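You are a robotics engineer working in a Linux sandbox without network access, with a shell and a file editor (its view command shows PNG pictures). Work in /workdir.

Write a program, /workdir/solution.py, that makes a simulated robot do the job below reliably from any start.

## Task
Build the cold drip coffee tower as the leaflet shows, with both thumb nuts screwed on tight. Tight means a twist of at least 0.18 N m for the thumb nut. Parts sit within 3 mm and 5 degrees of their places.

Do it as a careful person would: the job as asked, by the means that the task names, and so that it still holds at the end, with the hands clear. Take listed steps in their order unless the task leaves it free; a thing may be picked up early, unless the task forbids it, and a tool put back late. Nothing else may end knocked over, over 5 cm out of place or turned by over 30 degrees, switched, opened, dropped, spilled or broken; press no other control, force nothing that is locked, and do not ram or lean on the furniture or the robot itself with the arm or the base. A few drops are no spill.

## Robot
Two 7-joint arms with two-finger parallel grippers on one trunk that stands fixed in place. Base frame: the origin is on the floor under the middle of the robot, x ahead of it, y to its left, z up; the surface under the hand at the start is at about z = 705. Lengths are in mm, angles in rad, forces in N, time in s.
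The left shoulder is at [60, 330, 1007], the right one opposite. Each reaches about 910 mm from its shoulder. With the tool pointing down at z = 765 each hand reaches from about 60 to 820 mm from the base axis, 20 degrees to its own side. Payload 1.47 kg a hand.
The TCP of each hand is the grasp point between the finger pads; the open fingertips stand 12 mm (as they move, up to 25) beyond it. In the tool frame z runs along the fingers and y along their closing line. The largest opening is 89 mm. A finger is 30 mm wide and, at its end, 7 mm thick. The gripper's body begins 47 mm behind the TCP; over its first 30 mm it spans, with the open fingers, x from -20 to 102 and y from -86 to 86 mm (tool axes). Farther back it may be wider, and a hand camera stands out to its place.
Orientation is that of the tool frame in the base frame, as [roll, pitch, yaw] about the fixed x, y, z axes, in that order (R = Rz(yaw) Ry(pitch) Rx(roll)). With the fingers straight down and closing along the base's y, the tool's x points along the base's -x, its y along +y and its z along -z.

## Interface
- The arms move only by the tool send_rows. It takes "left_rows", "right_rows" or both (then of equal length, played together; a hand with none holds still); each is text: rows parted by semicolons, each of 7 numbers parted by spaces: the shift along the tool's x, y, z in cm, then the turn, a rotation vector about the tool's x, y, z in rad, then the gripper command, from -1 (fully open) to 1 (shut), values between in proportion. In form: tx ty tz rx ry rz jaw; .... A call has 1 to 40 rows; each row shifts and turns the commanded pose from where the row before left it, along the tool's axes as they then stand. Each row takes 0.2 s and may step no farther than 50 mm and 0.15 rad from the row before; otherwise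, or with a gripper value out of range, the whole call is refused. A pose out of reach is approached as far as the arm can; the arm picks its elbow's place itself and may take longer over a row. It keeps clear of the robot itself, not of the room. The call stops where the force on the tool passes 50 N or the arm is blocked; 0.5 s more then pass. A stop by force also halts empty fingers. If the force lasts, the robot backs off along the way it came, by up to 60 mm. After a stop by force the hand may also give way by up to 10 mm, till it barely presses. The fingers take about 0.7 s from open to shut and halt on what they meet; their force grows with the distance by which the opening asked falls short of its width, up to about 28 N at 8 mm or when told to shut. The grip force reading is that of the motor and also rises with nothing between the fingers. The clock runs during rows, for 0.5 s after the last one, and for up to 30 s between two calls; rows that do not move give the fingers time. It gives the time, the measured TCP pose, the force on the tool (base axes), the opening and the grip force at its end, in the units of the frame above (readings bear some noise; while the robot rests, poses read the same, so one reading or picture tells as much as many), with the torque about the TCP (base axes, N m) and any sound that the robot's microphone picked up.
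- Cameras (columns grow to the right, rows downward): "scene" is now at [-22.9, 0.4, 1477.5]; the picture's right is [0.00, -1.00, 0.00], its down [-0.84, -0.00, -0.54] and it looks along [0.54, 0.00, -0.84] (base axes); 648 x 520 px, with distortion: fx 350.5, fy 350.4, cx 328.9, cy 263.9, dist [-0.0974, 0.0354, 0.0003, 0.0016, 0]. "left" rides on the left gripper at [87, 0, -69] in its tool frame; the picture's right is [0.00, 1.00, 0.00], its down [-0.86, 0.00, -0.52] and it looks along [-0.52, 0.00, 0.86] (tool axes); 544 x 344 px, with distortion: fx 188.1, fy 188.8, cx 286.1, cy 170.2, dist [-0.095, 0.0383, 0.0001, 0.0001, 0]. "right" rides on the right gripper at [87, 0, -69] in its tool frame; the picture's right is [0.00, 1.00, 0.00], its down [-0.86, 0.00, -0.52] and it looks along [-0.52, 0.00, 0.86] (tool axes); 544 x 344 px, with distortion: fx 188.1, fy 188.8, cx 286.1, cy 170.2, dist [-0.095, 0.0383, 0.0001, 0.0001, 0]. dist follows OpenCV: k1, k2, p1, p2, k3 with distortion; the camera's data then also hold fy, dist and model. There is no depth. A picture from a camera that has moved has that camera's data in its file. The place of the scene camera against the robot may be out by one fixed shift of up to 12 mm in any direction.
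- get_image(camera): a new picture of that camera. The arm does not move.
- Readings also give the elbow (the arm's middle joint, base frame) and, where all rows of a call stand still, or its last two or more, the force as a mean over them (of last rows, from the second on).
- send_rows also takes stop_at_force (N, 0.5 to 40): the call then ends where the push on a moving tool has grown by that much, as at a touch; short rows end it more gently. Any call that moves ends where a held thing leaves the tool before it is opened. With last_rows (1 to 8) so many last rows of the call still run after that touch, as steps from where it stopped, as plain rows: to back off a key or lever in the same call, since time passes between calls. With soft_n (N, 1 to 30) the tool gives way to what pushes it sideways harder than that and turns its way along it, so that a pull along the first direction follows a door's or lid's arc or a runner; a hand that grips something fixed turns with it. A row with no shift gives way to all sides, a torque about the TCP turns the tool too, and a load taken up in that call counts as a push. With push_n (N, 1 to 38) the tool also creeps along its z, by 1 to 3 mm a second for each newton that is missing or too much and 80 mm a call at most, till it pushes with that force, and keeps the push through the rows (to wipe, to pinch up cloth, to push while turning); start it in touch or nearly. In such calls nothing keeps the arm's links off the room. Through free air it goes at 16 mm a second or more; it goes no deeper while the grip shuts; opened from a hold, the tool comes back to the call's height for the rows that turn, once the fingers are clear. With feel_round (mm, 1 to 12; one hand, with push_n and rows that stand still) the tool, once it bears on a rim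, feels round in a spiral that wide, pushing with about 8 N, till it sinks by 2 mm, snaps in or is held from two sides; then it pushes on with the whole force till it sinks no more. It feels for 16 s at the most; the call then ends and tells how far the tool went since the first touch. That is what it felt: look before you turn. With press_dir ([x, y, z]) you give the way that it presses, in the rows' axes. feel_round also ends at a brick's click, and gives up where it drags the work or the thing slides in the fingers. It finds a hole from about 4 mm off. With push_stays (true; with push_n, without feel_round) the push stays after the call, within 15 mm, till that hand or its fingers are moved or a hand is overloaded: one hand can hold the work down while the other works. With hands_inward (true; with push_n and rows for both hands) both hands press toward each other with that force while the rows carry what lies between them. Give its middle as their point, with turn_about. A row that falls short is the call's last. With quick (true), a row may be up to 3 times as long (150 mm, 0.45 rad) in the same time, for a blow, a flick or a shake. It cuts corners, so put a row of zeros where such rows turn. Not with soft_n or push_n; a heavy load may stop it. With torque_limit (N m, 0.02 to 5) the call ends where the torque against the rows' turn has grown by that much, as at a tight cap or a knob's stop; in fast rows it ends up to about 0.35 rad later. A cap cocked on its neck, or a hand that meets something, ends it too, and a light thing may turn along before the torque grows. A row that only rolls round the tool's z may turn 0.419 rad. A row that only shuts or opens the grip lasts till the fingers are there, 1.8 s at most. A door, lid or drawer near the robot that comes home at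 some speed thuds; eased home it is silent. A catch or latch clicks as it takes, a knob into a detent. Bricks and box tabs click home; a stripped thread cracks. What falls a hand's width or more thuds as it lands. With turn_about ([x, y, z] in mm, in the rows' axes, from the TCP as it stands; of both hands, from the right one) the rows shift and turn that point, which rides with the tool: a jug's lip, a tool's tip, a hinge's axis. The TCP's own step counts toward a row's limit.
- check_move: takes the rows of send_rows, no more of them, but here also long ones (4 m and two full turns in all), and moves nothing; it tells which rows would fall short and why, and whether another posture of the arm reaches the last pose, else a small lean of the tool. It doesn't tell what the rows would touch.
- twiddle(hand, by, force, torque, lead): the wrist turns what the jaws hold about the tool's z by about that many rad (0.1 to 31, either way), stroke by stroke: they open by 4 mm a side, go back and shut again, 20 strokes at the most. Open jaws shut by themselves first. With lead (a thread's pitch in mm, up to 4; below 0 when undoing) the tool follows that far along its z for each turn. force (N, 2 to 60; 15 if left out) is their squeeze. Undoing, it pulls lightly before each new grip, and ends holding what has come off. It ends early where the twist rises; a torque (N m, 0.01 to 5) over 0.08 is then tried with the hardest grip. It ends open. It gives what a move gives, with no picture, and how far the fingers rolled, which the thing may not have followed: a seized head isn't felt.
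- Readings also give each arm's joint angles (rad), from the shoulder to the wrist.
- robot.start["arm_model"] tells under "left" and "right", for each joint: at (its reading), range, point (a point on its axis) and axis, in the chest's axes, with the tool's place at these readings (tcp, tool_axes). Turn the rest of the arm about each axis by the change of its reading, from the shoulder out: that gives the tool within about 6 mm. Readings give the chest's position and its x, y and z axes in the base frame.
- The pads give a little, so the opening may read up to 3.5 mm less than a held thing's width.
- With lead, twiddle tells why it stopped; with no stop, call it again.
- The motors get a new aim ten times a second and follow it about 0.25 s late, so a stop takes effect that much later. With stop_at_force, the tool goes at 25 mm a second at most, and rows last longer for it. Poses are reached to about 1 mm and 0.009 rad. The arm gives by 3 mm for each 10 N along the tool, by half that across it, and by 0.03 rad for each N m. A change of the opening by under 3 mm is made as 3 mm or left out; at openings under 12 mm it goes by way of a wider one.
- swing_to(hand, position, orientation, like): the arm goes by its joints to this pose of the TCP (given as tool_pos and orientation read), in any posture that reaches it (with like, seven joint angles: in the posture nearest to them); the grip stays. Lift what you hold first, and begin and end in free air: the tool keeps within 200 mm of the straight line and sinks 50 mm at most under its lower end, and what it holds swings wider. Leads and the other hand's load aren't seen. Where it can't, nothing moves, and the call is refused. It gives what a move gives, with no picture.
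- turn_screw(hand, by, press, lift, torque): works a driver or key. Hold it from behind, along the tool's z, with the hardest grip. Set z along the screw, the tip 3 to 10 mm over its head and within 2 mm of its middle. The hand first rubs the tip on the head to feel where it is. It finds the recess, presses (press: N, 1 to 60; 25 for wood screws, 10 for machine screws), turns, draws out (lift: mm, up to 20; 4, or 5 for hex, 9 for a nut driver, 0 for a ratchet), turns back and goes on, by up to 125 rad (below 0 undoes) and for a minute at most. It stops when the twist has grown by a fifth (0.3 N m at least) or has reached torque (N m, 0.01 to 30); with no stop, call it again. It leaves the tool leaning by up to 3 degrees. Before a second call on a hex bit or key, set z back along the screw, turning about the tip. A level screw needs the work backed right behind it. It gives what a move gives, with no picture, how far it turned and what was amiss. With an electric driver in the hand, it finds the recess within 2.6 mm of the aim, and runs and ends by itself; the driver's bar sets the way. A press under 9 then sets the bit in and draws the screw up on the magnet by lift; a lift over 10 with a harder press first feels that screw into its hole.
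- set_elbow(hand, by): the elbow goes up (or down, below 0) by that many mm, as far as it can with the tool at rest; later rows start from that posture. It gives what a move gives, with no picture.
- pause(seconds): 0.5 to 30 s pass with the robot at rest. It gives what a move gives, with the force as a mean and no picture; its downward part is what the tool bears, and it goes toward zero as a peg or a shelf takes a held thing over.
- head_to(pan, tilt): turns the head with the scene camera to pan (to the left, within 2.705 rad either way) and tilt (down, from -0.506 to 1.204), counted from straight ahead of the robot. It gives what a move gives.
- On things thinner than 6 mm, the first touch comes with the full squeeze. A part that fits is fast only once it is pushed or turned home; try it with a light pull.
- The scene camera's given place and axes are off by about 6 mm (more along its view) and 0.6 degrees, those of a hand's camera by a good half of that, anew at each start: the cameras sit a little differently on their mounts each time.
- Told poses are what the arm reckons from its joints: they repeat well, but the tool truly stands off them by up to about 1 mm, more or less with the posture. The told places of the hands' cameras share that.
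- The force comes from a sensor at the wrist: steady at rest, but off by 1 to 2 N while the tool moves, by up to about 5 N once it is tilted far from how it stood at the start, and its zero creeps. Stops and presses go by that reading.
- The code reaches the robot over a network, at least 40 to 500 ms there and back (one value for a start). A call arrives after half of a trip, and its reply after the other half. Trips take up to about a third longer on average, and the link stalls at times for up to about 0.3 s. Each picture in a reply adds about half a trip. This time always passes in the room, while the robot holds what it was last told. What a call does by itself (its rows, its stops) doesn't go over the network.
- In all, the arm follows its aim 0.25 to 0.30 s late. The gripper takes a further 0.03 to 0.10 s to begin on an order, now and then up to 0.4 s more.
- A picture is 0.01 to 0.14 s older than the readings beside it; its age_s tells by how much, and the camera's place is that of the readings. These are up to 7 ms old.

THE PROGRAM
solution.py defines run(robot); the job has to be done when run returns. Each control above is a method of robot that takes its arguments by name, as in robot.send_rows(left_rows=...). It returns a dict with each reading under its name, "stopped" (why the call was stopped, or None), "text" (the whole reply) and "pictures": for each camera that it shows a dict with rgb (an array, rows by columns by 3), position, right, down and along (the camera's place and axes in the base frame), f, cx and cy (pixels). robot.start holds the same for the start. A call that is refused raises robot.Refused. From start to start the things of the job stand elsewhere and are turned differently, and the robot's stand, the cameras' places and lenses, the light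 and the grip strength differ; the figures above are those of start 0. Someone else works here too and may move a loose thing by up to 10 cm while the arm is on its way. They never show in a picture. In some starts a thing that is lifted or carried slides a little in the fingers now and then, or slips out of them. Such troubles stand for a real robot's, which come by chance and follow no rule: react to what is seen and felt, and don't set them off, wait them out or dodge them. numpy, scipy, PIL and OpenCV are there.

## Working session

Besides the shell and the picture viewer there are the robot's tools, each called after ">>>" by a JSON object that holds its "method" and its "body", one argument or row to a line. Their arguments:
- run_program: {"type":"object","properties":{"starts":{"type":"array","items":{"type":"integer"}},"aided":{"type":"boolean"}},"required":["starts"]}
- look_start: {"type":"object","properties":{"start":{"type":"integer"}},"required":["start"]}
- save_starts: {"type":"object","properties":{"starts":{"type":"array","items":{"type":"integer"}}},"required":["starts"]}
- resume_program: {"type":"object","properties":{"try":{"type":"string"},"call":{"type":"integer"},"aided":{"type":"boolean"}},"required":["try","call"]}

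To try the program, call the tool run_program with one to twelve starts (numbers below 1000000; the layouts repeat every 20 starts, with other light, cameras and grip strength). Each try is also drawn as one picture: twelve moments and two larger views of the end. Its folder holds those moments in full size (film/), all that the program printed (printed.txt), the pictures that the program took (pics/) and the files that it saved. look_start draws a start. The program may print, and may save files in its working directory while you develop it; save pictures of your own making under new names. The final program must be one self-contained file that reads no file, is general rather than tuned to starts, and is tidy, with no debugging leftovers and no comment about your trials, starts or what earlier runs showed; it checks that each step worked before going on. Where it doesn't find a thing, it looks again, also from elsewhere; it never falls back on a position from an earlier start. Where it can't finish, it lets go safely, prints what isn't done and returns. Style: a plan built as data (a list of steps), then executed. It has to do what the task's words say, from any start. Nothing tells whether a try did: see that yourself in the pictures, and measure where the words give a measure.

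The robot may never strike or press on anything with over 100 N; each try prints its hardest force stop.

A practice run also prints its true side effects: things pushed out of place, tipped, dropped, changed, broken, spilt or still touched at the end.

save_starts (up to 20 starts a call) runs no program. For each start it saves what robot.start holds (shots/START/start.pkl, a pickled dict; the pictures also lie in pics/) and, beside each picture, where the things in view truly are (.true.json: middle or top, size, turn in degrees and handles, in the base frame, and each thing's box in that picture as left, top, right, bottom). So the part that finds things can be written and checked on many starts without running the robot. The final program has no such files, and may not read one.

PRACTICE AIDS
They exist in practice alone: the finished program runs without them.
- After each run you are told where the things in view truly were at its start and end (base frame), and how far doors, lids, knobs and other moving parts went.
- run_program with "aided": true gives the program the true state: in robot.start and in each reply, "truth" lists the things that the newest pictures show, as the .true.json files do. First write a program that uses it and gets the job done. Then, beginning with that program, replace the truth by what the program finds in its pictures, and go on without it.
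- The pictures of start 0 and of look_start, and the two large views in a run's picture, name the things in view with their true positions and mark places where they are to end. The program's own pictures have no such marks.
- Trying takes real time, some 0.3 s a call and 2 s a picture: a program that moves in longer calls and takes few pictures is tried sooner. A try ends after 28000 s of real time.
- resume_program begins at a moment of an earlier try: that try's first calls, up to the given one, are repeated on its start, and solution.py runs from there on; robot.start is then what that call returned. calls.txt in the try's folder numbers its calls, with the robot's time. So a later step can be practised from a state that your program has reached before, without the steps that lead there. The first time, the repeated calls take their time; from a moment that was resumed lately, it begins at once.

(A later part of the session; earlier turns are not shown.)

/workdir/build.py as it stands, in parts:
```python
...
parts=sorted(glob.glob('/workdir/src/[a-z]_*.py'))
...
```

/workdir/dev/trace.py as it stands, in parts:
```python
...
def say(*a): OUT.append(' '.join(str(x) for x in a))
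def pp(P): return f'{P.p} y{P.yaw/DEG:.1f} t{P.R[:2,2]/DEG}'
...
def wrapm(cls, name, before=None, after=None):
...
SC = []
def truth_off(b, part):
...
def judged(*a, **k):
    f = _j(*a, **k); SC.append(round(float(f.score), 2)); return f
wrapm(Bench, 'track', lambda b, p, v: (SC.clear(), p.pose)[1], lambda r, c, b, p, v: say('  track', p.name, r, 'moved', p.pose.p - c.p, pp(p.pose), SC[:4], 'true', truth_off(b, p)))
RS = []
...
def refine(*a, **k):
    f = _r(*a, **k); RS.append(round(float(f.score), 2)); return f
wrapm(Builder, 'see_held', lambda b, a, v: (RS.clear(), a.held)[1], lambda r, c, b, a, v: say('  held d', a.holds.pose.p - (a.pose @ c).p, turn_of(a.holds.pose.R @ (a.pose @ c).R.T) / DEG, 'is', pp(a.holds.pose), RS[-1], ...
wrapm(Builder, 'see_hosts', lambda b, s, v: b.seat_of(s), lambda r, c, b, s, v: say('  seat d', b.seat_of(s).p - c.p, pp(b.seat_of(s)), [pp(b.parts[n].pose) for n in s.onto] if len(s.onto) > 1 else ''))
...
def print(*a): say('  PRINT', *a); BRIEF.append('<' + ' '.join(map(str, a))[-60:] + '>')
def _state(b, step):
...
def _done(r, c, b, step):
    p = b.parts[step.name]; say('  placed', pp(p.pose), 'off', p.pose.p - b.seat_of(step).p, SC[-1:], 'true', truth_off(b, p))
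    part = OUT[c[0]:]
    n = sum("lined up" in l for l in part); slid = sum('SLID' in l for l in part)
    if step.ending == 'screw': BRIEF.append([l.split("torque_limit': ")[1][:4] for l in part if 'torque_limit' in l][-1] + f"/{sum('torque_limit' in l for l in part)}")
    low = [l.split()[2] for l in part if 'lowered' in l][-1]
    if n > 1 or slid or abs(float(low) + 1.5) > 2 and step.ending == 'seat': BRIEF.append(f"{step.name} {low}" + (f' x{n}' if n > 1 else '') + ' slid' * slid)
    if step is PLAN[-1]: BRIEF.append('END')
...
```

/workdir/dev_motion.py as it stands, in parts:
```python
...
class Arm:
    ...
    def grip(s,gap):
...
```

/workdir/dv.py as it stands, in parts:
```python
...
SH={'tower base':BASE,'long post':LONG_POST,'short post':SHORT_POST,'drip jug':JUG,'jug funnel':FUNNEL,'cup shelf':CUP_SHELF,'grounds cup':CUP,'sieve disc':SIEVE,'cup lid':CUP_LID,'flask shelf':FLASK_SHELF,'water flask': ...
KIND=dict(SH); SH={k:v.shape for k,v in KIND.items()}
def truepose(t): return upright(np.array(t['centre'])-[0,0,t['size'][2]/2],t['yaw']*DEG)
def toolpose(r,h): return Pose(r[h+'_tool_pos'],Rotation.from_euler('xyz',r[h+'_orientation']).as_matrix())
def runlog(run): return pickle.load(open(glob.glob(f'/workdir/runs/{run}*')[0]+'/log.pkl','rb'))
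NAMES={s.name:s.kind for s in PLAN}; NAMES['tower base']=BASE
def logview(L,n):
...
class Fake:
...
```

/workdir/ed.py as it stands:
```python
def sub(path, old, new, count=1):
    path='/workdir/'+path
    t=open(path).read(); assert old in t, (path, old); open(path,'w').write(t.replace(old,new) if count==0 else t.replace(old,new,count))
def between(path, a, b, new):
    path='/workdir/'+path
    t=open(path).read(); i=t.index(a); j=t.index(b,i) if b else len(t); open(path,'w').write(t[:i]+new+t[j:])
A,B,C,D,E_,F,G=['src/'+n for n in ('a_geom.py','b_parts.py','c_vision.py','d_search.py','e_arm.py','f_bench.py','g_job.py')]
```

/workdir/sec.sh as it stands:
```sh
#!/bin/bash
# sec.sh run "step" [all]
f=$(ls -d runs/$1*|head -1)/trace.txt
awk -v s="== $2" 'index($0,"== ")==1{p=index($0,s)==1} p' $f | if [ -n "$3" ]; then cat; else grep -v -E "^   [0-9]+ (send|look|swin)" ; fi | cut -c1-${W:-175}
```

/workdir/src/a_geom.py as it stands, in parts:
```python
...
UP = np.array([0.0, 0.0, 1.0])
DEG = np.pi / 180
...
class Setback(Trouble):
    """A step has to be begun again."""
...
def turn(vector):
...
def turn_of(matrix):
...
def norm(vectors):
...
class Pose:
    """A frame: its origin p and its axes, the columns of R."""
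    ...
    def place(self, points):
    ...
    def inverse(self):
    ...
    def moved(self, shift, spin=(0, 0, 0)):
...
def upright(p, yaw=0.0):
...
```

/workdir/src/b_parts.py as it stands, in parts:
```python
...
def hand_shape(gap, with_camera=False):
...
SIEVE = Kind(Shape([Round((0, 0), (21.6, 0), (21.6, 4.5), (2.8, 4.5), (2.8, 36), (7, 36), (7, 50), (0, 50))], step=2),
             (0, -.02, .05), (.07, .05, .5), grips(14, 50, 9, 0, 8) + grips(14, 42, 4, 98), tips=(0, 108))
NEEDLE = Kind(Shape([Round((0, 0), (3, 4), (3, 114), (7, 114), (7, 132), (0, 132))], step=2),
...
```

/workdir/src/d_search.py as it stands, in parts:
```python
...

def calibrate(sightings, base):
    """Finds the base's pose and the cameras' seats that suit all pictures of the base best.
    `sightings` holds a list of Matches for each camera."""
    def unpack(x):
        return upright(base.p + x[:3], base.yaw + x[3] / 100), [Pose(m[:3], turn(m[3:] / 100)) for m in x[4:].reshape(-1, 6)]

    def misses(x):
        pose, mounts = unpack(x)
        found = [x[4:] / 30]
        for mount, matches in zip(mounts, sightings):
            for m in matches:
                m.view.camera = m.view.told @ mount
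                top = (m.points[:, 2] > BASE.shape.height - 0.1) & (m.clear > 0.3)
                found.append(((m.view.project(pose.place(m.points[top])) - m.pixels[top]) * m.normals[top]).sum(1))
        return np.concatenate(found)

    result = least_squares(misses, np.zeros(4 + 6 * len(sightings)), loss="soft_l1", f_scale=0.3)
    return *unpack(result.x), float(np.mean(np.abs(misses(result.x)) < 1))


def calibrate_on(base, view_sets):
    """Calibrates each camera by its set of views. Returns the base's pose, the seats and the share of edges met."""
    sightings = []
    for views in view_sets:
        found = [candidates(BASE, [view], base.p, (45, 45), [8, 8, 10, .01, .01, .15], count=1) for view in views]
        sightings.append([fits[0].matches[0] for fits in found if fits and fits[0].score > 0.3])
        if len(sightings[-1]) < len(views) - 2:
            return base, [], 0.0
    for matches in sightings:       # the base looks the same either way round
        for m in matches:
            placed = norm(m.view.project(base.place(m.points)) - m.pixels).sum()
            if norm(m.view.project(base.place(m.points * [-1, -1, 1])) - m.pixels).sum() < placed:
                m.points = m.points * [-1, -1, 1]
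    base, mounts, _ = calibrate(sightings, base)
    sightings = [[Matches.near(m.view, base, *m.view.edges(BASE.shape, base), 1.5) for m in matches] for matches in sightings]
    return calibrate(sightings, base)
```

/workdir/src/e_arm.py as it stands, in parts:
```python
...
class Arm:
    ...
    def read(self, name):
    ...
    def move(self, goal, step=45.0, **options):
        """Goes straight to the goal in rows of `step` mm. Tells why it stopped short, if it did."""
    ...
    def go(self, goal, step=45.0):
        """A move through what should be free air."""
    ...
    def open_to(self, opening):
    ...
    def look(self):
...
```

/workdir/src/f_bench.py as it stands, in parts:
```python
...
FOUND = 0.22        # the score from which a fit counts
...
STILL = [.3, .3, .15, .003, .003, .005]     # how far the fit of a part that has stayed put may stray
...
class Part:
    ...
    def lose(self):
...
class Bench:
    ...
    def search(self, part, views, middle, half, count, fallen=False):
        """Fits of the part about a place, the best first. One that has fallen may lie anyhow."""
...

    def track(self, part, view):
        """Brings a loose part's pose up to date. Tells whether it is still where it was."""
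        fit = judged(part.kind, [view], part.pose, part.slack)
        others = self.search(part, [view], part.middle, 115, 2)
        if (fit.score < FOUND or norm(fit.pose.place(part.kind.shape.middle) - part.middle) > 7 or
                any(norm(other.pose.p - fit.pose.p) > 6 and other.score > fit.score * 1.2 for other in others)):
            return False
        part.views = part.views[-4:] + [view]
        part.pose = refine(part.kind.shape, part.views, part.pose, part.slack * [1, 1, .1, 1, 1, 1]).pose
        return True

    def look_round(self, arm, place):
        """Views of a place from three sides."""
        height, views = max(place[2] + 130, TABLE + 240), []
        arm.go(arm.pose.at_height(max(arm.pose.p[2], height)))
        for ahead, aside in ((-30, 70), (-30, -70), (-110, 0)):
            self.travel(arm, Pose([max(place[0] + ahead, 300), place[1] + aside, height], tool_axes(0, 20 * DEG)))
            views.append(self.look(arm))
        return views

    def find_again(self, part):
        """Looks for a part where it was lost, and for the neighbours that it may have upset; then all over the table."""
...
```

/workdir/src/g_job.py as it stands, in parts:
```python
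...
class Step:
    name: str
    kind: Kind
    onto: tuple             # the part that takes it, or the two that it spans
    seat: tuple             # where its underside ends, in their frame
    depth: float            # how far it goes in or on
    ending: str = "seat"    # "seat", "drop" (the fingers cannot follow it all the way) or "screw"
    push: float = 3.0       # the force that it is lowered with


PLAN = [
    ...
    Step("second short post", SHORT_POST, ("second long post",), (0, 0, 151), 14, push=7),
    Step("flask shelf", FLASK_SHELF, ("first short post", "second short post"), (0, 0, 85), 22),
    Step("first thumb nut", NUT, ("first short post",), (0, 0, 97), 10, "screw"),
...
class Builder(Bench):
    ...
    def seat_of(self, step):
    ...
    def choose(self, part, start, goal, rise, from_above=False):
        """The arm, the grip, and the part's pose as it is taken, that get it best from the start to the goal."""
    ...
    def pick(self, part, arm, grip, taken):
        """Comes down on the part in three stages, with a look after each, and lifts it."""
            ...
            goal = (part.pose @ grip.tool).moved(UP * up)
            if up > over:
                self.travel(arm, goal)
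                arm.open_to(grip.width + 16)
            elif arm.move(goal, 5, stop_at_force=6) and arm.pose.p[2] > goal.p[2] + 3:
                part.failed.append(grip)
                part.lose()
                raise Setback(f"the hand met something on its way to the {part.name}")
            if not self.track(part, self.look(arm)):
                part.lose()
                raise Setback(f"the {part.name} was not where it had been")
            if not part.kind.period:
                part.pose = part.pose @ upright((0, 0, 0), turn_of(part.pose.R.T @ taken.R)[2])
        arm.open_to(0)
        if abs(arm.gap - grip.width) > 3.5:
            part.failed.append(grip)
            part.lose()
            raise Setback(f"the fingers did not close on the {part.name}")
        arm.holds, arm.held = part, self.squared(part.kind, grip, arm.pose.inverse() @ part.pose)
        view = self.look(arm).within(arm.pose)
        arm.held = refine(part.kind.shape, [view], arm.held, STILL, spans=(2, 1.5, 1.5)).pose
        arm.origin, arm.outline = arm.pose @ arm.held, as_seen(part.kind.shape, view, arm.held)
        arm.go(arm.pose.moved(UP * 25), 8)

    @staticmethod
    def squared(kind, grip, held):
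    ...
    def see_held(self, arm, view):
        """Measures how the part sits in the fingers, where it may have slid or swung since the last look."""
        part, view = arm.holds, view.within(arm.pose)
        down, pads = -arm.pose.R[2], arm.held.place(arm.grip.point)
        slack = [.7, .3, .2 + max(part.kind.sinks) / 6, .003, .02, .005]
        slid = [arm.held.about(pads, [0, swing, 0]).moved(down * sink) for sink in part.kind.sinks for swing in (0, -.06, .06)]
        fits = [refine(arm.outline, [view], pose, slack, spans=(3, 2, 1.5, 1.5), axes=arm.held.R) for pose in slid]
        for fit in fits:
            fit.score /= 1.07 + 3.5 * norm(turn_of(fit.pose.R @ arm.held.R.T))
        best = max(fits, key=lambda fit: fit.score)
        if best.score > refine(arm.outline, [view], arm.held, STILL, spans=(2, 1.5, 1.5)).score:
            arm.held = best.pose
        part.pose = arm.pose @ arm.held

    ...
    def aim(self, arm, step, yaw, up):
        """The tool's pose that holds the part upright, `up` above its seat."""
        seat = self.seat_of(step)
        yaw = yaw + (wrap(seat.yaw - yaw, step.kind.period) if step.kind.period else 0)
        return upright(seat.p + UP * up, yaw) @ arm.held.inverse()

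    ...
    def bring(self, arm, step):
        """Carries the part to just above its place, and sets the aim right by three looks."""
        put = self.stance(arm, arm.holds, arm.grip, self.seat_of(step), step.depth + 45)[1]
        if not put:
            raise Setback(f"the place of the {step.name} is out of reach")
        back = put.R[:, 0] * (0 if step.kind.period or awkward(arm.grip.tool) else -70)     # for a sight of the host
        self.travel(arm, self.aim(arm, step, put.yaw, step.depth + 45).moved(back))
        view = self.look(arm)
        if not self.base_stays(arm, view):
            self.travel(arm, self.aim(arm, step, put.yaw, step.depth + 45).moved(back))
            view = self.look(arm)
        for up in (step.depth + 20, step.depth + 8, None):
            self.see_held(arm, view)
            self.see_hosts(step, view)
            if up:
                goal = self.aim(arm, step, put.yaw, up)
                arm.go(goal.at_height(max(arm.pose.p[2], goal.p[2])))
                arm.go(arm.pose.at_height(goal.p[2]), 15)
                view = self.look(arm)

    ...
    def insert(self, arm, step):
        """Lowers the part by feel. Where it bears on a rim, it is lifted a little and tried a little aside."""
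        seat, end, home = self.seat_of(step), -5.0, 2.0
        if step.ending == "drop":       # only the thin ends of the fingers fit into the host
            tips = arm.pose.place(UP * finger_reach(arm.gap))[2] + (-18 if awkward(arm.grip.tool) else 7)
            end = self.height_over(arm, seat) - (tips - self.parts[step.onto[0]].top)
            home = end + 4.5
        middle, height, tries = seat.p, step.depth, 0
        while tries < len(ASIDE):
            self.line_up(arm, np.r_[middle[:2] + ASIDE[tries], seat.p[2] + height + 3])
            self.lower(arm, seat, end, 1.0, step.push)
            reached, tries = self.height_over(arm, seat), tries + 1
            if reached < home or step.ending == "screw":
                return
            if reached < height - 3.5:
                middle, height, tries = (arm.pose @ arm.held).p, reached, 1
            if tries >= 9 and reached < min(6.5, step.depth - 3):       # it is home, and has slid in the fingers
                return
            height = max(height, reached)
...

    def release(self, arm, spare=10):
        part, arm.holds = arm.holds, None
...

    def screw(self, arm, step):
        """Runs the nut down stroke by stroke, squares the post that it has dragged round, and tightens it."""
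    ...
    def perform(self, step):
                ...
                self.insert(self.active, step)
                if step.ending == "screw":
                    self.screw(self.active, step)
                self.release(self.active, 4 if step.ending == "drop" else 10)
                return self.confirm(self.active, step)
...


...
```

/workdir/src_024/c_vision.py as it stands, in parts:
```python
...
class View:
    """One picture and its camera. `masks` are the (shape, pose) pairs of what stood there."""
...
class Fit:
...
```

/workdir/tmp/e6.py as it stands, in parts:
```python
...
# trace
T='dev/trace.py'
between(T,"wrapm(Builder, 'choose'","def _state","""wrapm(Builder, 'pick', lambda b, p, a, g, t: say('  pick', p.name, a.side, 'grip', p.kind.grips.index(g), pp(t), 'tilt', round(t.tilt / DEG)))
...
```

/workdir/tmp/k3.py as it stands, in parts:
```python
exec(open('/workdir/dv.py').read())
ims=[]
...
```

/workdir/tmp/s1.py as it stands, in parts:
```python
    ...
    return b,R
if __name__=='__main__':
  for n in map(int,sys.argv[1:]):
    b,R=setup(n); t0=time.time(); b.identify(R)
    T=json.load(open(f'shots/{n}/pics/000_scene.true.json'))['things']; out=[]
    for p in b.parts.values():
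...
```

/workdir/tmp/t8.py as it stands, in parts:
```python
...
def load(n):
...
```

```bash
cd /workdir && cat > tmp/e7.py <<'E'
from ed import *
between(F,'    def track','    def look_round','''    def stays(self, part, view):
        """Whether the view shows a loose part where it was, and nothing more like it nearby."""
        fit = judged(part.kind, [view], part.pose, part.slack)
        return fit.score > 0.15 and norm(fit.pose.place(part.kind.shape.middle) - part.middle) < 7 and not any(
            norm(other.pose.p - fit.pose.p) > 6 and other.score > max(1.2 * fit.score, FOUND) and other.count > fit.count / 2
            for other in self.search(part, [view], part.middle, 115, 2))

    def track(self, part, view):
        """Sets a loose part's pose right by one more view. A round part keeps its turn about its own axis."""
        part.views = part.views[-4:] + [view]
        pose = refine(part.kind.shape, part.views, part.pose, part.slack * [1, 1, .1, 1, 1, 1]).pose
        part.pose = pose if part.kind.period else pose @ upright((0, 0, 0), turn_of(pose.R.T @ part.pose.R)[2])

''')
between(G,"            if not self.track(part, self.look(arm)):","        arm.open_to(0)",'''            view = self.look(arm)
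            if up and not self.stays(part, view):
                part.lose()
                raise Setback(f"the {part.name} was not where it had been")
            self.track(part, view)
''')
sub(G,'''    push: float = 3.0       # the force that it is lowered with
''','''    push: float = 3.0       # the force that it is lowered with
    slant: float = 0.0      # how far its gripped end dips, so that its holes find their pins one after the other
''')
sub(G,'(0, 0, 85), 22)','(0, 0, 85), 22, slant=3 * DEG)')
sub(G,'''        """The tool's pose that holds the part upright, `up` above its seat."""''','''        """The tool's pose that holds the part `up` above its seat."""''')
sub(G,'return upright(seat.p + UP * up, yaw) @ arm.held.inverse()','return upright(seat.p + UP * up, yaw) @ Pose(R=turn([0, step.slant, 0])) @ arm.held.inverse()')
sub(G,'for up in (step.depth + 20, step.depth + 8, None):','for up in (step.depth + 20, step.depth + 8 + 70 * step.slant, None):')
sub(G,'seat, end, home = self.seat_of(step), -5.0, 2.0','seat, end, home = self.seat_of(step), -5.0, min(step.depth / 2, 4.0)')
sub(G,'''                if step.ending == "screw":
                    self.screw(self.active, step)
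''','''                if step.slant:
                    self.level(self.active, step)
                if step.ending == "screw":
                    self.screw(self.active, step)
''')
sub(G,'''    def release(self, arm, spare=10):''','''    def level(self, arm, step):
        pose = arm.pose @ arm.held
        arm.move(upright((*pose.p[:2], self.seat_of(step).p[2]), pose.yaw) @ arm.held.inverse(), 0.3, stop_at_force=step.push)

    def release(self, arm, spare=10):''')
sub(G,'''        best = max(fits, key=lambda fit: fit.score)
        if best.score > refine(arm.outline, [view], arm.held, STILL, spans=(2, 1.5, 1.5)).score:
            arm.held = best.pose
''','''        still = Fit(arm.held, refine(arm.outline, [view], arm.held, STILL, spans=(2, 1.5, 1.5)).score)
        arm.held = max([still, *fits], key=lambda fit: fit.score).pose
''')
sub(G,'.2 + max(part.kind.sinks) / 6','.2 + max(part.kind.sinks, default=0) / 6')
sub(B,'tips=(0, 108))','tips=(0, 108), sinks=())')
T='dev/trace.py'
between(T,"wrapm(Bench, 'track'","RS = []","""wrapm(Bench, 'stays', lambda b, p, v: SC.clear(), lambda r, c, b, p, v: say('  stays', r, SC[:1], max(SC[1:] + [0])))
wrapm(Bench, 'track', lambda b, p, v: p.pose, lambda r, c, b, p, v: say('  track', p.name, 'moved', p.pose.p - c.p, pp(p.pose), 'true', truth_off(b, p)))
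""")
sub(T,"max(RS[:-1])","max(RS[:-1] + [0])")
sub(T,"abs(float(low) + 1.5) > 2","float(low) > 1.5")
open('/workdir/dev/drops.py','w').write('''
def _drop_test(b, step):
    part = b.parts[step.name]; _state(b, step)
    try:
        if not part.pose: b.find_again(part)
        c = b.choose(part, part.pose, part.pose, 80)
        if not c or part.pose.tilt > .4: return BRIEF.append(step.name + ' skipped')
        b.pick(part, *c); arm = b.active; start = part.middle
        arm.go(arm.pose.moved(UP * DROP)); arm.holds = None; part.pose = arm.pose @ arm.held; part.lose()
        arm.open_to(arm.grip.width + 4); time.sleep(1.5)
        b.find_again(part)
        BRIEF.append(f"\\n{step.name} tilt {part.pose.tilt / DEG:.0f} d {norm((part.middle - start)[:2]):.0f} true {truth_off(b, part)} take {bool(b.choose(part, part.pose, part.pose, 80))}")
    except Trouble as e:
        BRIEF.append(f"\\n{step.name}: {e}")
        if b.active.holds: b.release(b.active)
DROP = 110
Builder.perform = _drop_test
''')
E
python3 tmp/e7.py; python3 build.py trace drops
```

```text
1480 lines
```

>>> {"method": "run_program", "body": {
  "starts": [9,10],
  "aided": true
}}

```text
start 9: the program ran to its end; ended at 627 s after 372 calls; force stops 0; side effects: cd low0 was dropped, not set down; cd flask was dropped, not set down; cd low1 was dropped, not set down; cd jug was dropped, not set down; cd cup was dropped, not set down; cd nut0 was dropped, not set down; picture: runs/026_start9/film.png
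truly, at the start (base frame, mm): tower base middle [575.0, -91.0, 717.0], turned -93.0 degrees; long post middle [657.0, -289.0, 792.0], turned -87.0 degrees; short post middle [664.0, -429.0, 762.0], turned -87.0 degrees; long post middle [661.0, -359.0, 792.0], turned -87.0 degrees; short post middle [667.0, -499.0, 762.0], turned -87.0 degrees; drip jug middle [661.0, 97.0, 749.0], turned -88.0 degrees; jug funnel middle [478.0, 99.0, 719.0], turned -88.0 degrees; cup shelf middle [389.0, -181.0, 711.0], turned 99.0 degrees; grounds cup middle [662.0, 200.0, 741.0], turned -88.0 degrees; sieve disc middle [564.0, 247.0, 734.0], turned -88.0 degrees; cup lid middle [475.0, 194.0, 719.0], turned -88.0 degrees; flask shelf middle [581.0, -358.0, 723.0], turned -87.0 degrees; water flask middle [655.0, 301.0, 761.0], turned -88.0 degrees; valve needle middle [569.0, 148.0, 775.0], turned -88.0 degrees; flask lid middle [473.0, 289.0, 719.0], turned -88.0 degrees; thumb nut middle [502.0, -502.0, 718.0], turned -87.0 degrees
truly, at the end (base frame, mm): tower base middle [575.0, -91.0, 717.0], turned -93.0 degrees; long post middle [746.0, -328.0, 724.0], turned -125.0 degrees; short post middle [664.0, -391.0, 758.0], turned -94.0 degrees; long post middle [661.0, -344.0, 794.0], turned -87.0 degrees; short post middle [667.0, -499.0, 762.0], turned -79.0 degrees; drip jug middle [661.0, 97.0, 749.0], turned -89.0 degrees; jug funnel middle [478.0, 100.0, 719.0], turned -90.0 degrees; cup shelf middle [432.0, -175.0, 711.0], turned 63.0 degrees; grounds cup middle [661.0, 200.0, 741.0], turned -86.0 degrees; sieve disc middle [563.0, 247.0, 734.0], turned -94.0 degrees; cup lid middle [473.0, 192.0, 719.0], turned -84.0 degrees; flask shelf middle [579.0, -350.0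, 723.0], turned -88.0 degrees; water flask middle [655.0, 299.0, 761.0], turned -86.0 degrees; valve needle middle [571.0, 149.0, 775.0], turned -98.0 degrees; flask lid middle [473.0, 289.0, 719.0], turned -88.0 degrees; thumb nut middle [502.0, -502.0, 718.0], turned -90.0 degrees

drip jug tilt 0 d 1 true [ 1.1 -0.3  2.8] 0 take True, 
jug funnel tilt 0 d 1 true [ 0.5 -0.7  2.2] 0 take True, 
first long post tilt 97 d 96 true [ 1.6 -1.1  2.3] 97 take True, 
second long post tilt 1 d 1 true [ 0.9 -0.7  1.6] 0 take True, 
cup shelf tilt 4 d 45 true [1.2 1.3 1. ] 0 take True, 
grounds cup tilt 1 d 1 true [ 0.6 -0.9  1.5] 0 take True, 
sieve disc tilt 0 d 1 true [1.3 0.1 0.9] 0 take True, 
cup lid tilt 1 d 3 true [0.7 0.3 2.1] 0 take True, 
first short post tilt 0 d 0 true [ 1.1 -0.4  2.6] 0 take True, 
second short post tilt 39 d 39 true [ 1.6 -0.8  2.2] 39 take True, 
flask shelf tilt 1 d 8 true [ 1.3 -0.4  2.4] 0 take True, 
first thumb nut tilt 165 d 2 true [ 2.4 -0.1  8.9] 0 take False, 
second thumb nut tilt 8 d 7 true None take True, 
water flask tilt 0 d 1 true [0.9 0.2 1.8] 0 take True, 
valve needle tilt 91 d 209 true None take True, 
flask lid: the hand met something on its way to the flask lid

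start 10: the program ran to its end; ended at 735 s after 398 calls; force stops 0; side effects: cd low0 was dropped, not set down; cd jug was dropped, not set down; cd cup was dropped, not set down; cd flask was dropped, not set down; cd nut0 was dropped, not set down; cd needle was dropped, not set down; picture: runs/026_start10/film.png
truly, at the start (base frame, mm): tower base middle [544.0, -47.0, 717.0], turned -78.0 degrees; long post middle [595.0, -229.0, 792.0], turned -77.0 degrees; short post middle [626.0, -365.0, 762.0], turned -77.0 degrees; long post middle [611.0, -297.0, 792.0], turned -77.0 degrees; short post middle [641.0, -434.0, 762.0], turned -77.0 degrees; drip jug middle [658.0, 138.0, 749.0], turned -89.0 degrees; jug funnel middle [475.0, 142.0, 719.0], turned -89.0 degrees; cup shelf middle [451.0, -328.0, 723.0], turned -77.0 degrees; grounds cup middle [661.0, 240.0, 741.0], turned -89.0 degrees; sieve disc middle [563.0, 288.0, 734.0], turned -89.0 degrees; cup lid middle [474.0, 237.0, 719.0], turned -89.0 degrees; flask shelf middle [531.0, -310.0, 723.0], turned -77.0 degrees; water flask middle [656.0, 341.0, 761.0], turned -89.0 degrees; valve needle middle [567.0, 189.0, 775.0], turned -89.0 degrees; flask lid middle [473.0, 332.0, 719.0], turned -89.0 degrees; thumb nut middle [479.0, -465.0, 718.0], turned -77.0 degrees
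truly, at the end (base frame, mm): tower base middle [544.0, -47.0, 717.0], turned -78.0 degrees; long post middle [594.0, -229.0, 792.0], turned -77.0 degrees; short post middle [625.0, -365.0, 762.0], turned -79.0 degrees; long post middle [607.0, -283.0, 794.0], turned -77.0 degrees; short post middle [640.0, -434.0, 762.0], turned -78.0 degrees; drip jug middle [657.0, 136.0, 749.0], turned -88.0 degrees; jug funnel middle [474.0, 141.0, 719.0], turned -88.0 degrees; cup shelf middle [455.0, -335.0, 723.0], turned -77.0 degrees; grounds cup middle [660.0, 238.0, 741.0], turned -96.0 degrees; sieve disc middle [563.0, 287.0, 734.0], turned -93.0 degrees; cup lid middle [473.0, 237.0, 719.0], turned -92.0 degrees; flask shelf middle [531.0, -310.0, 723.0], turned -77.0 degrees; water flask middle [684.0, 311.0, 754.0], turned -107.0 degrees; valve needle middle [567.0, 187.0, 775.0], turned -81.0 degrees; flask lid middle [472.0, 332.0, 719.0], turned -90.0 degrees; thumb nut middle [480.0, -464.0, 718.0], turned -77.0 degrees

drip jug tilt 0 d 2 true [ 0.7 -0.7  1.5] 0 take True, 
jug funnel tilt 6 d 1 true [ 0.3 -1.2  0.2] 0 take True, 
first long post tilt 11 d 15 true [ 0.6 -0.4  1.1] 11 take True, 
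second long post tilt 0 d 1 true [ 0.5 -0.4  0.1] 0 take True, 
cup shelf tilt 4 d 7 true [ 1.6 -0.8  0.5] 0 take True, 
grounds cup tilt 0 d 2 true [ 1.4 -0.3  0.8] 0 take True, 
sieve disc tilt 0 d 1 true [ 1.  -0.6  0.4] 0 take True, 
cup lid tilt 2 d 1 true [ 1.3 -0.6  0.2] 0 take True, 
first short post tilt 0 d 1 true [ 0.8 -0.2  1.4] 0 take True, 
second short post tilt 0 d 1 true [ 0.2 -0.1  1.1] 0 take True, flask shelf skipped, 
first thumb nut tilt 7 d 2 true [-0.4  0.1 -0.4] 0 take True, 
second thumb nut tilt 92 d 22 true None take False, 
water flask tilt 101 d 42 true [ 0.4 -0.6  6.2] 62 take False, 
valve needle tilt 87 d 175 true None take False, 
flask lid tilt 0 d 1 true [ 2.1 -0.3  1. ] 0 take True
```

```bash
cd /workdir && cat > tmp/f1.py <<'E'
exec(open('/workdir/dv.py').read())
import re
def cases(run):
    L=runlog(run); lines=open(glob.glob(f'runs/{run}*')[0]+'/trace.txt').read().splitlines(); out=[]
    for i,l in enumerate(lines):
        if l.startswith('  find_again') and '[' in l:
            name=l[13:l.index(' [')]; near=np.array([float(x) for x in l[l.index('[')+1:-1].split()])
            ns=[int(x.split()[0]) for x in lines[i:i+40] if x.endswith(' look')][:3]
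            if len(ns)==3: out.append((L,name,near,ns))
    return out
def setup(L,name,ns):
    V=[logview(L,n) for n in ns]; b=Builder(Fake(L))
    for k,p in V[0].parts.items(): b.parts[k].pose=p
    return b,V
def tru(V,name,pose):
    k=NAMES[name]; mid=pose.place([0,0,k.shape.height/2])
    T=[(norm(np.array(t['centre'])-mid),t['tilt']) for v in V for t in v.d['truth'] or [] if KIND.get(t['name']) is k]
    return '%.0f/%d'%min(T) if T else '-'
if __name__=='__main__':
  for run in sys.argv[1:]:
    for L,name,near,ns in cases(run):
        b,V=setup(L,name,ns); t0=time.time()
        F=b.search(b.parts[name],V,near,200,4,True)
        print(f'{name:18s}{time.time()-t0:3.0f}s',' | '.join(f'{f.score:.2f} n{f.count} t{f.pose.tilt/DEG:.0f} d{norm((f.pose.place(NAMES[name].shape.middle)-near)[:2]):.0f} e{tru(V,name,f.pose)}' for f in F[:4]))
E
export OMP_NUM_THREADS=1; (python3 tmp/f1.py 026_start9 > tmp/o1 2>&1 &  python3 tmp/f1.py 026_start10 > tmp/o2 2>&1; wait); cat tmp/o1; echo; cat tmp/o2; ./sec.sh 026_start9 "flask lid" all | tail -12
```

```text
drip jug            7s 0.58 n920 t0 d1 e3/0 | 0.29 n666 t90 d9 e8/0 | 0.27 n693 t99 d11 e11/0 | 0.25 n697 t96 d9 e11/0
jug funnel          1s 0.38 n460 t0 d2 e2/0 | 0.09 n458 t0 d19 e19/0
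first long post     8s 0.40 n664 t98 d97 e3/97 | 0.40 n664 t97 d97 e3/97 | 0.35 n666 t83 d86 e13/97 | 0.34 n647 t82 d97 e3/97
second long post    4s 0.35 n586 t1 d1 e2/0 | 0.10 n633 t0 d195 e196/0 | 0.07 n562 t1 d197 e197/0
cup shelf           8s 0.43 n1235 t2 d45 e2/0 | 0.43 n1228 t5 d45 e2/0 | 0.19 n1238 t3 d53 e14/0 | 0.18 n1260 t1 d35 e13/0
grounds cup        13s 0.56 n793 t1 d1 e2/0 | 0.55 n790 t0 d1 e2/0 | 0.21 n731 t105 d12 e12/0 | 0.21 n738 t108 d16 e16/0
sieve disc          4s 0.60 n554 t0 d1 e2/0 | 0.18 n214 t109 d124 e125/0 | 0.07 n263 t113 d126 e126/0
cup lid             4s 0.69 n464 t1 d1 e2/0 | 0.69 n464 t1 d1 e2/0 | 0.69 n465 t1 d1 e2/0 | 0.69 n466 t0 d1 e2/0
first short post    6s 0.31 n516 t0 d1 e3/0 | 0.25 n466 t95 d164 e170/0 | 0.22 n493 t100 d174 e183/0 | 0.07 n535 t0 d192 e191/0
second short post   6s 0.41 n362 t39 d38 e3/39 | 0.28 n201 t10 d82 e45/39
flask shelf        10s 0.74 n1211 t1 d7 e3/0 | 0.74 n1211 t1 d7 e3/0 | 0.74 n1209 t1 d7 e3/0 | 0.74 n1231 t1 d7 e3/0
first thumb nut     3s 0.48 n247 t165 d1 e9/0 | 0.48 n346 t7 d3 e3/0 | 0.43 n325 t97 d2 e3/0 | 0.40 n330 t90 d2 e3/0
second thumb nut    4s 0.43 n350 t0 d5 e73/0 | 0.41 n323 t98 d5 e73/0 | 0.34 n326 t92 d4 e73/0 | 0.22 n332 t68 d127 e70/0
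water flask         7s 0.53 n890 t0 d1 e2/0 | 0.23 n918 t86 d2 e5/0 | 0.21 n911 t95 d11 e13/0 | 0.21 n927 t90 d12 e16/0
valve needle        6s 0.47 n723 t91 d209 e217/5 | 0.46 n717 t89 d110 e127/5 | 0.35 n615 t2 d6 e6/5 | 0.30 n742 t91 d203 e211/5

drip jug            7s 0.57 n918 t0 d1 e2/0 | 0.28 n698 t99 d9 e12/0 | 0.27 n695 t96 d10 e12/0 | 0.26 n725 t87 d21 e19/0
jug funnel          2s 0.43 n461 t7 d1 e1/0 | 0.43 n461 t0 d1 e2/0
first long post     7s 0.18 n640 t0 d29 e14/11 | 0.17 n621 t91 d219 e200/0 | 0.17 n626 t88 d227 e205/0 | 0.17 n623 t90 d236 e212/0
second long post    6s 0.34 n548 t0 d0 e1/0 | 0.16 n610 t89 d63 e90/0 | 0.12 n510 t94 d236 e249/0 | 0.10 n512 t86 d229 e239/0
cup shelf           9s 0.55 n1256 t4 d6 e2/0 | 0.55 n1256 t4 d6 e2/0 | 0.19 n1242 t1 d9 e17/0 | 0.19 n1196 t3 d14 e11/0
grounds cup        12s 0.55 n794 t0 d2 e2/0 | 0.21 n743 t103 d18 e17/0 | 0.19 n790 t95 d4 e6/0 | 0.19 n746 t102 d17 e18/0
sieve disc          5s 0.60 n553 t0 d1 e1/0 | 0.24 n435 t118 d223 e225/0 | 0.23 n397 t111 d207 e209/0 | 0.22 n445 t97 d204 e205/0
cup lid             3s 0.59 n466 t2 d1 e1/0 | 0.58 n465 t2 d1 e2/0 | 0.58 n467 t0 d1 e1/0
first short post    5s 0.30 n517 t0 d0 e2/0 | 0.22 n478 t97 d178 e183/0 | 0.20 n461 t89 d184 e187/0 | 0.19 n504 t90 d184 e189/0
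second short post   5s 0.28 n517 t0 d0 e1/0 | 0.11 n156 t88 d129 e137/0 | 0.10 n132 t83 d122 e128/0 | 0.09 n183 t92 d112 e122/0
first thumb nut     4s 0.46 n348 t5 d2 e0/0 | 0.41 n326 t92 d1 e4/0 | 0.38 n327 t92 d1 e5/0 | 0.38 n328 t93 d1 e6/0
second thumb nut    3s 0.39 n329 t92 d22 e99/0 | 0.37 n326 t90 d21 e98/0 | 0.26 n351 t18 d23 e100/0
water flask         7s 0.31 n919 t90 d39 e4/62 | 0.30 n990 t79 d43 e1/62 | 0.25 n824 t0 d49 e11/62 | 0.23 n987 t92 d60 e18/62
valve needle        6s 0.58 n613 t88 d174 e185/3 | 0.49 n737 t89 d113 e128/3 | 0.47 n739 t88 d120 e133/3 | 0.44 n736 t90 d101 e117/3
flask lid           3s 0.67 n385 t0 d1 e2/0 | 0.20 n379 t12 d18 e20/0 | 0.14 n385 t7 d14 e13/0 | 0.13 n380 t12 d19 e19/0
   365 send l [469.5 294.2 835.7] F[-0.2  0.9  0. ] T[-130.  -10.  -20.] gap 69.7 j6 0.6 el 1301   
   366 look
  stays True [0.75] 0.74
  track flask lid moved [-0.   0.4 -0. ] [471.2 289.5 706.2] y-64.1 t[-0. -0.] true [ 1.8 -0.5  2.8] 0
   367 send l [468.6 295.  765.2] F[0.  1.2 0.3] T[-140.   20.  -40.] gap 69.7 j6 0.8 el 1273 {'stop_at_force': 6}  
   368 look
  stays True [0.51] 0.48
  track flask lid moved [-0.1  0.2  0. ] [471.1 289.7 706.3] y-64.1 t[-0. -0.] true [ 1.9 -0.7  2.7] 0
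   369 send l [468.4 295.  739.4] F[-1.   0.9  3.7] T[-190.  170.  -40.] gap 70.4 j6 0.8 el 1257 {'stop_at_force': 6} stopped in row 7 (left hand): the force on the tool chang
   370 send l [467.7 294.8 809.9] F[0.  1.2 0.2] T[-160.   20.  -40.] gap 69.7 j6 0.6 el 1296   
   371 send l [ 381.6  309.2 1089.7] F[-0.6  1.5  0.1] T[-220.  -70.  -30.] gap 69.7 j6 1.3 el 1268   
   372 swin l [ 380.4  308.8 1089.6] F[-0.1  1.1  0.1] T[-160.    0.  -30.] gap 69.7 j6 1.3 el 1268   
```

```bash
cd /workdir && cat > tmp/c1.py <<'E'
exec(open('/workdir/tmp/s1.py').read().split("if __name__")[0])
# effect of a table-height prior in the calibration
src=open('src/d_search.py').read(); src=src[src.index('def calibrate('):src.index('def calibrate_on')]
for n in map(int,sys.argv[1:]):
    T=json.load(open(f'shots/{n}/pics/000_scene.true.json'))['things']; tb=truepose([t for t in T if t['name']=='tower base'][0]); row=[]
    for w in (0,30):
        exec(src.replace('found = [x[4:] / 30]',f'found = [x[4:] / 30, np.full({w}*10, (pose.p[2] - 705) / 10)]'))
        log=pickle.load(open(f'runs/{9 if n<10 else 10:03d}_start{n}/log.pkl','rb')); V=[]
        for h in ('left','right'):
            V.append([])
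            for d in log[h]:
                v=View(d['pic']); v.masks=[(hand_shape(round(d['gap'])),Pose(*d['pose']))]; V[-1].append(v)
        g=Pose(*log['base']); base,mounts,q=calibrate_on(upright((*g.p[:2],705),g.yaw),[x[:7] for x in V])
        E=[]
        for x,m,names in zip(V,mounts,(('drip jug','water flask','cup lid','grounds cup','flask lid'),('flask shelf',))):
            for v in x: v.camera=v.told@m
            E.append(np.mean([refine(SH[t['name']],x[7:],truepose(t),[8,8,4,.003,.003,.1]).pose.p-truepose(t).p for t in T if t['name'] in names],0))
        row.append(f'{np.round(base.p-tb.p,1)} L{np.round(E[0],1)} R{np.round(E[1],1)} {q:.2f}')
    print(n,' || '.join(row))
E
export OMP_NUM_THREADS=1; (python3 tmp/c1.py 0 1 2 3 4 5 6 7 8 9 > tmp/o1 2>&1 &  python3 tmp/c1.py 10 11 12 13 14 15 16 17 18 19 > tmp/o2 2>&1; wait); cat tmp/o1 tmp/o2
```

```text
0 [-0.4  0.1 -0.7] L[-0.7  0.3 -0.9] R[-1.   0.3 -0.9] 0.97 || [-0.4  0.1 -0.7] L[-0.7  0.3 -0.8] R[-1.   0.3 -0.9] 0.97
1 [-0.2  0.1 -0.1] L[-0.1  0.1 -0.5] R[ 0.6 -0.2 -1.2] 0.99 || [-0.2  0.1 -0.1] L[-0.1  0.1 -0.5] R[ 0.6 -0.2 -1.2] 0.99
2 [ 0.3 -0.2 -0.4] L[ 0.1 -0.2 -0.9] R[ 1.1  0.1 -0.4] 0.98 || [ 0.3 -0.2 -0.4] L[ 0.1 -0.2 -0.9] R[ 1.   0.1 -0.3] 0.98
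3 [-0.2 -0.5 -0.5] L[-0.2  0.1 -0.6] R[-0.6  0.5 -1.4] 0.99 || [-0.2 -0.5 -0.5] L[-0.2  0.1 -0.5] R[-0.6  0.5 -1.3] 0.99
4 [-0.9  0.7 -0.3] L[-1.2  1.4 -0.6] R[-0.9  2.4 -0.6] 0.97 || [-0.9  0.7 -0.3] L[-1.2  1.4 -0.6] R[-0.9  2.4 -0.6] 0.97
5 [ 0.6  0.2 -0.9] L[ 0.5  0.6 -1.1] R[-0.3  1.  -0.9] 0.99 || [ 0.6  0.2 -0.8] L[ 0.5  0.6 -1.1] R[-0.3  1.  -0.8] 1.00
6 [-0.  -0.3 -0.8] L[-0.2  0.  -1.8] R[-0.4  0.  -1.1] 0.99 || [-0.  -0.3 -0.7] L[-0.2  0.  -1.8] R[-0.4  0.  -1.1] 0.99
7 [-1.1  0.3 -0.4] L[-1.2  0.3 -1.2] R[-1.1 -0.8 -1.6] 0.94 || [-1.1  0.3 -0.4] L[-1.2  0.3 -1.2] R[-1.1 -0.8 -1.5] 0.94
8 [-0.6  0.9 -0.3] L[ 0.   0.6 -0.4] R[ 0.2  1.2 -0.9] 0.98 || [-0.6  0.9 -0.3] L[ 0.   0.6 -0.4] R[ 0.2  1.2 -0.9] 0.98
9 [-1.2 -0.3 -1.9] L[-0.7 -0.1 -2. ] R[-2.1  0.2 -2.8] 0.94 || [-1.3 -0.3 -1.7] L[-0.8 -0.  -1.9] R[-2.2  0.2 -2.7] 0.94
10 [-0.9  0.8 -1.1] L[-1.   0.6 -1.7] R[-0.2  0.7 -1.2] 0.98 || [-1.   0.8 -1. ] L[-1.1  0.6 -1.6] R[-0.2  0.7 -1.1] 0.98
11 [ 0.  -0.1 -0.5] L[-0.1  0.2 -0.6] R[ 0.1  0.3 -0.2] 0.99 || [ 0.  -0.  -0.5] L[-0.1  0.2 -0.5] R[ 0.1  0.4 -0.2] 0.99
12 [-0.7 -0.1 -0.1] L[ 0.1  0.4 -0.7] R[ 0.2  0.5 -1.2] 0.99 || [-0.7 -0.1 -0.1] L[ 0.1  0.4 -0.7] R[ 0.2  0.5 -1.2] 0.99
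13 [-0.9  0.6 -0.6] L[-1.   0.4 -0.9] R[-0.7  0.2  0.1] 0.99 || [-0.9  0.6 -0.5] L[-1.   0.4 -0.9] R[-0.7  0.2  0.1] 0.99
14 [ 0.6 -0.2 -0.8] L[ 0.3 -0.3 -0.4] R[ 1.   0.2 -0.9] 0.97 || [ 0.6 -0.2 -0.7] L[ 0.2 -0.3 -0.3] R[ 1.   0.2 -0.9] 0.97
15 [-0.1 -0.3 -1.1] L[-0.2 -0.2 -1.4] R[-0.3 -0.2 -1.3] 0.99 || [-0.1 -0.3 -1. ] L[-0.3 -0.1 -1.3] R[-0.3 -0.2 -1.3] 0.99
16 [ 0.2  1.  -0.5] L[-0.   0.7 -1.5] R[ 0.4  1.6 -1. ] 0.98 || [ 0.2  1.  -0.5] L[-0.   0.7 -1.5] R[ 0.4  1.6 -1. ] 0.98
17 [ 0.7  0.4 -1.4] L[ 0.8  1.  -1.6] R[-0.1  0.3 -1.3] 0.94 || [ 0.6  0.4 -1.3] L[ 0.8  1.  -1.5] R[-0.2  0.3 -1.2] 0.95
18 [ 0.4 -0.3 -0.4] L[ 0.1  0.5 -0.8] R[-0.4  0.8 -0.9] 0.99 || [ 0.4 -0.3 -0.4] L[ 0.1  0.5 -0.8] R[-0.4  0.8 -0.9] 0.99
19 [ 0.1 -0.8 -0.3] L[ 0.3 -0.8 -1.3] R[ 0.5 -1.2 -1.1] 0.99 || [ 0.1 -0.8 -0.3] L[ 0.3 -0.8 -1.3] R[ 0.5 -1.2 -1.1] 0.99
```

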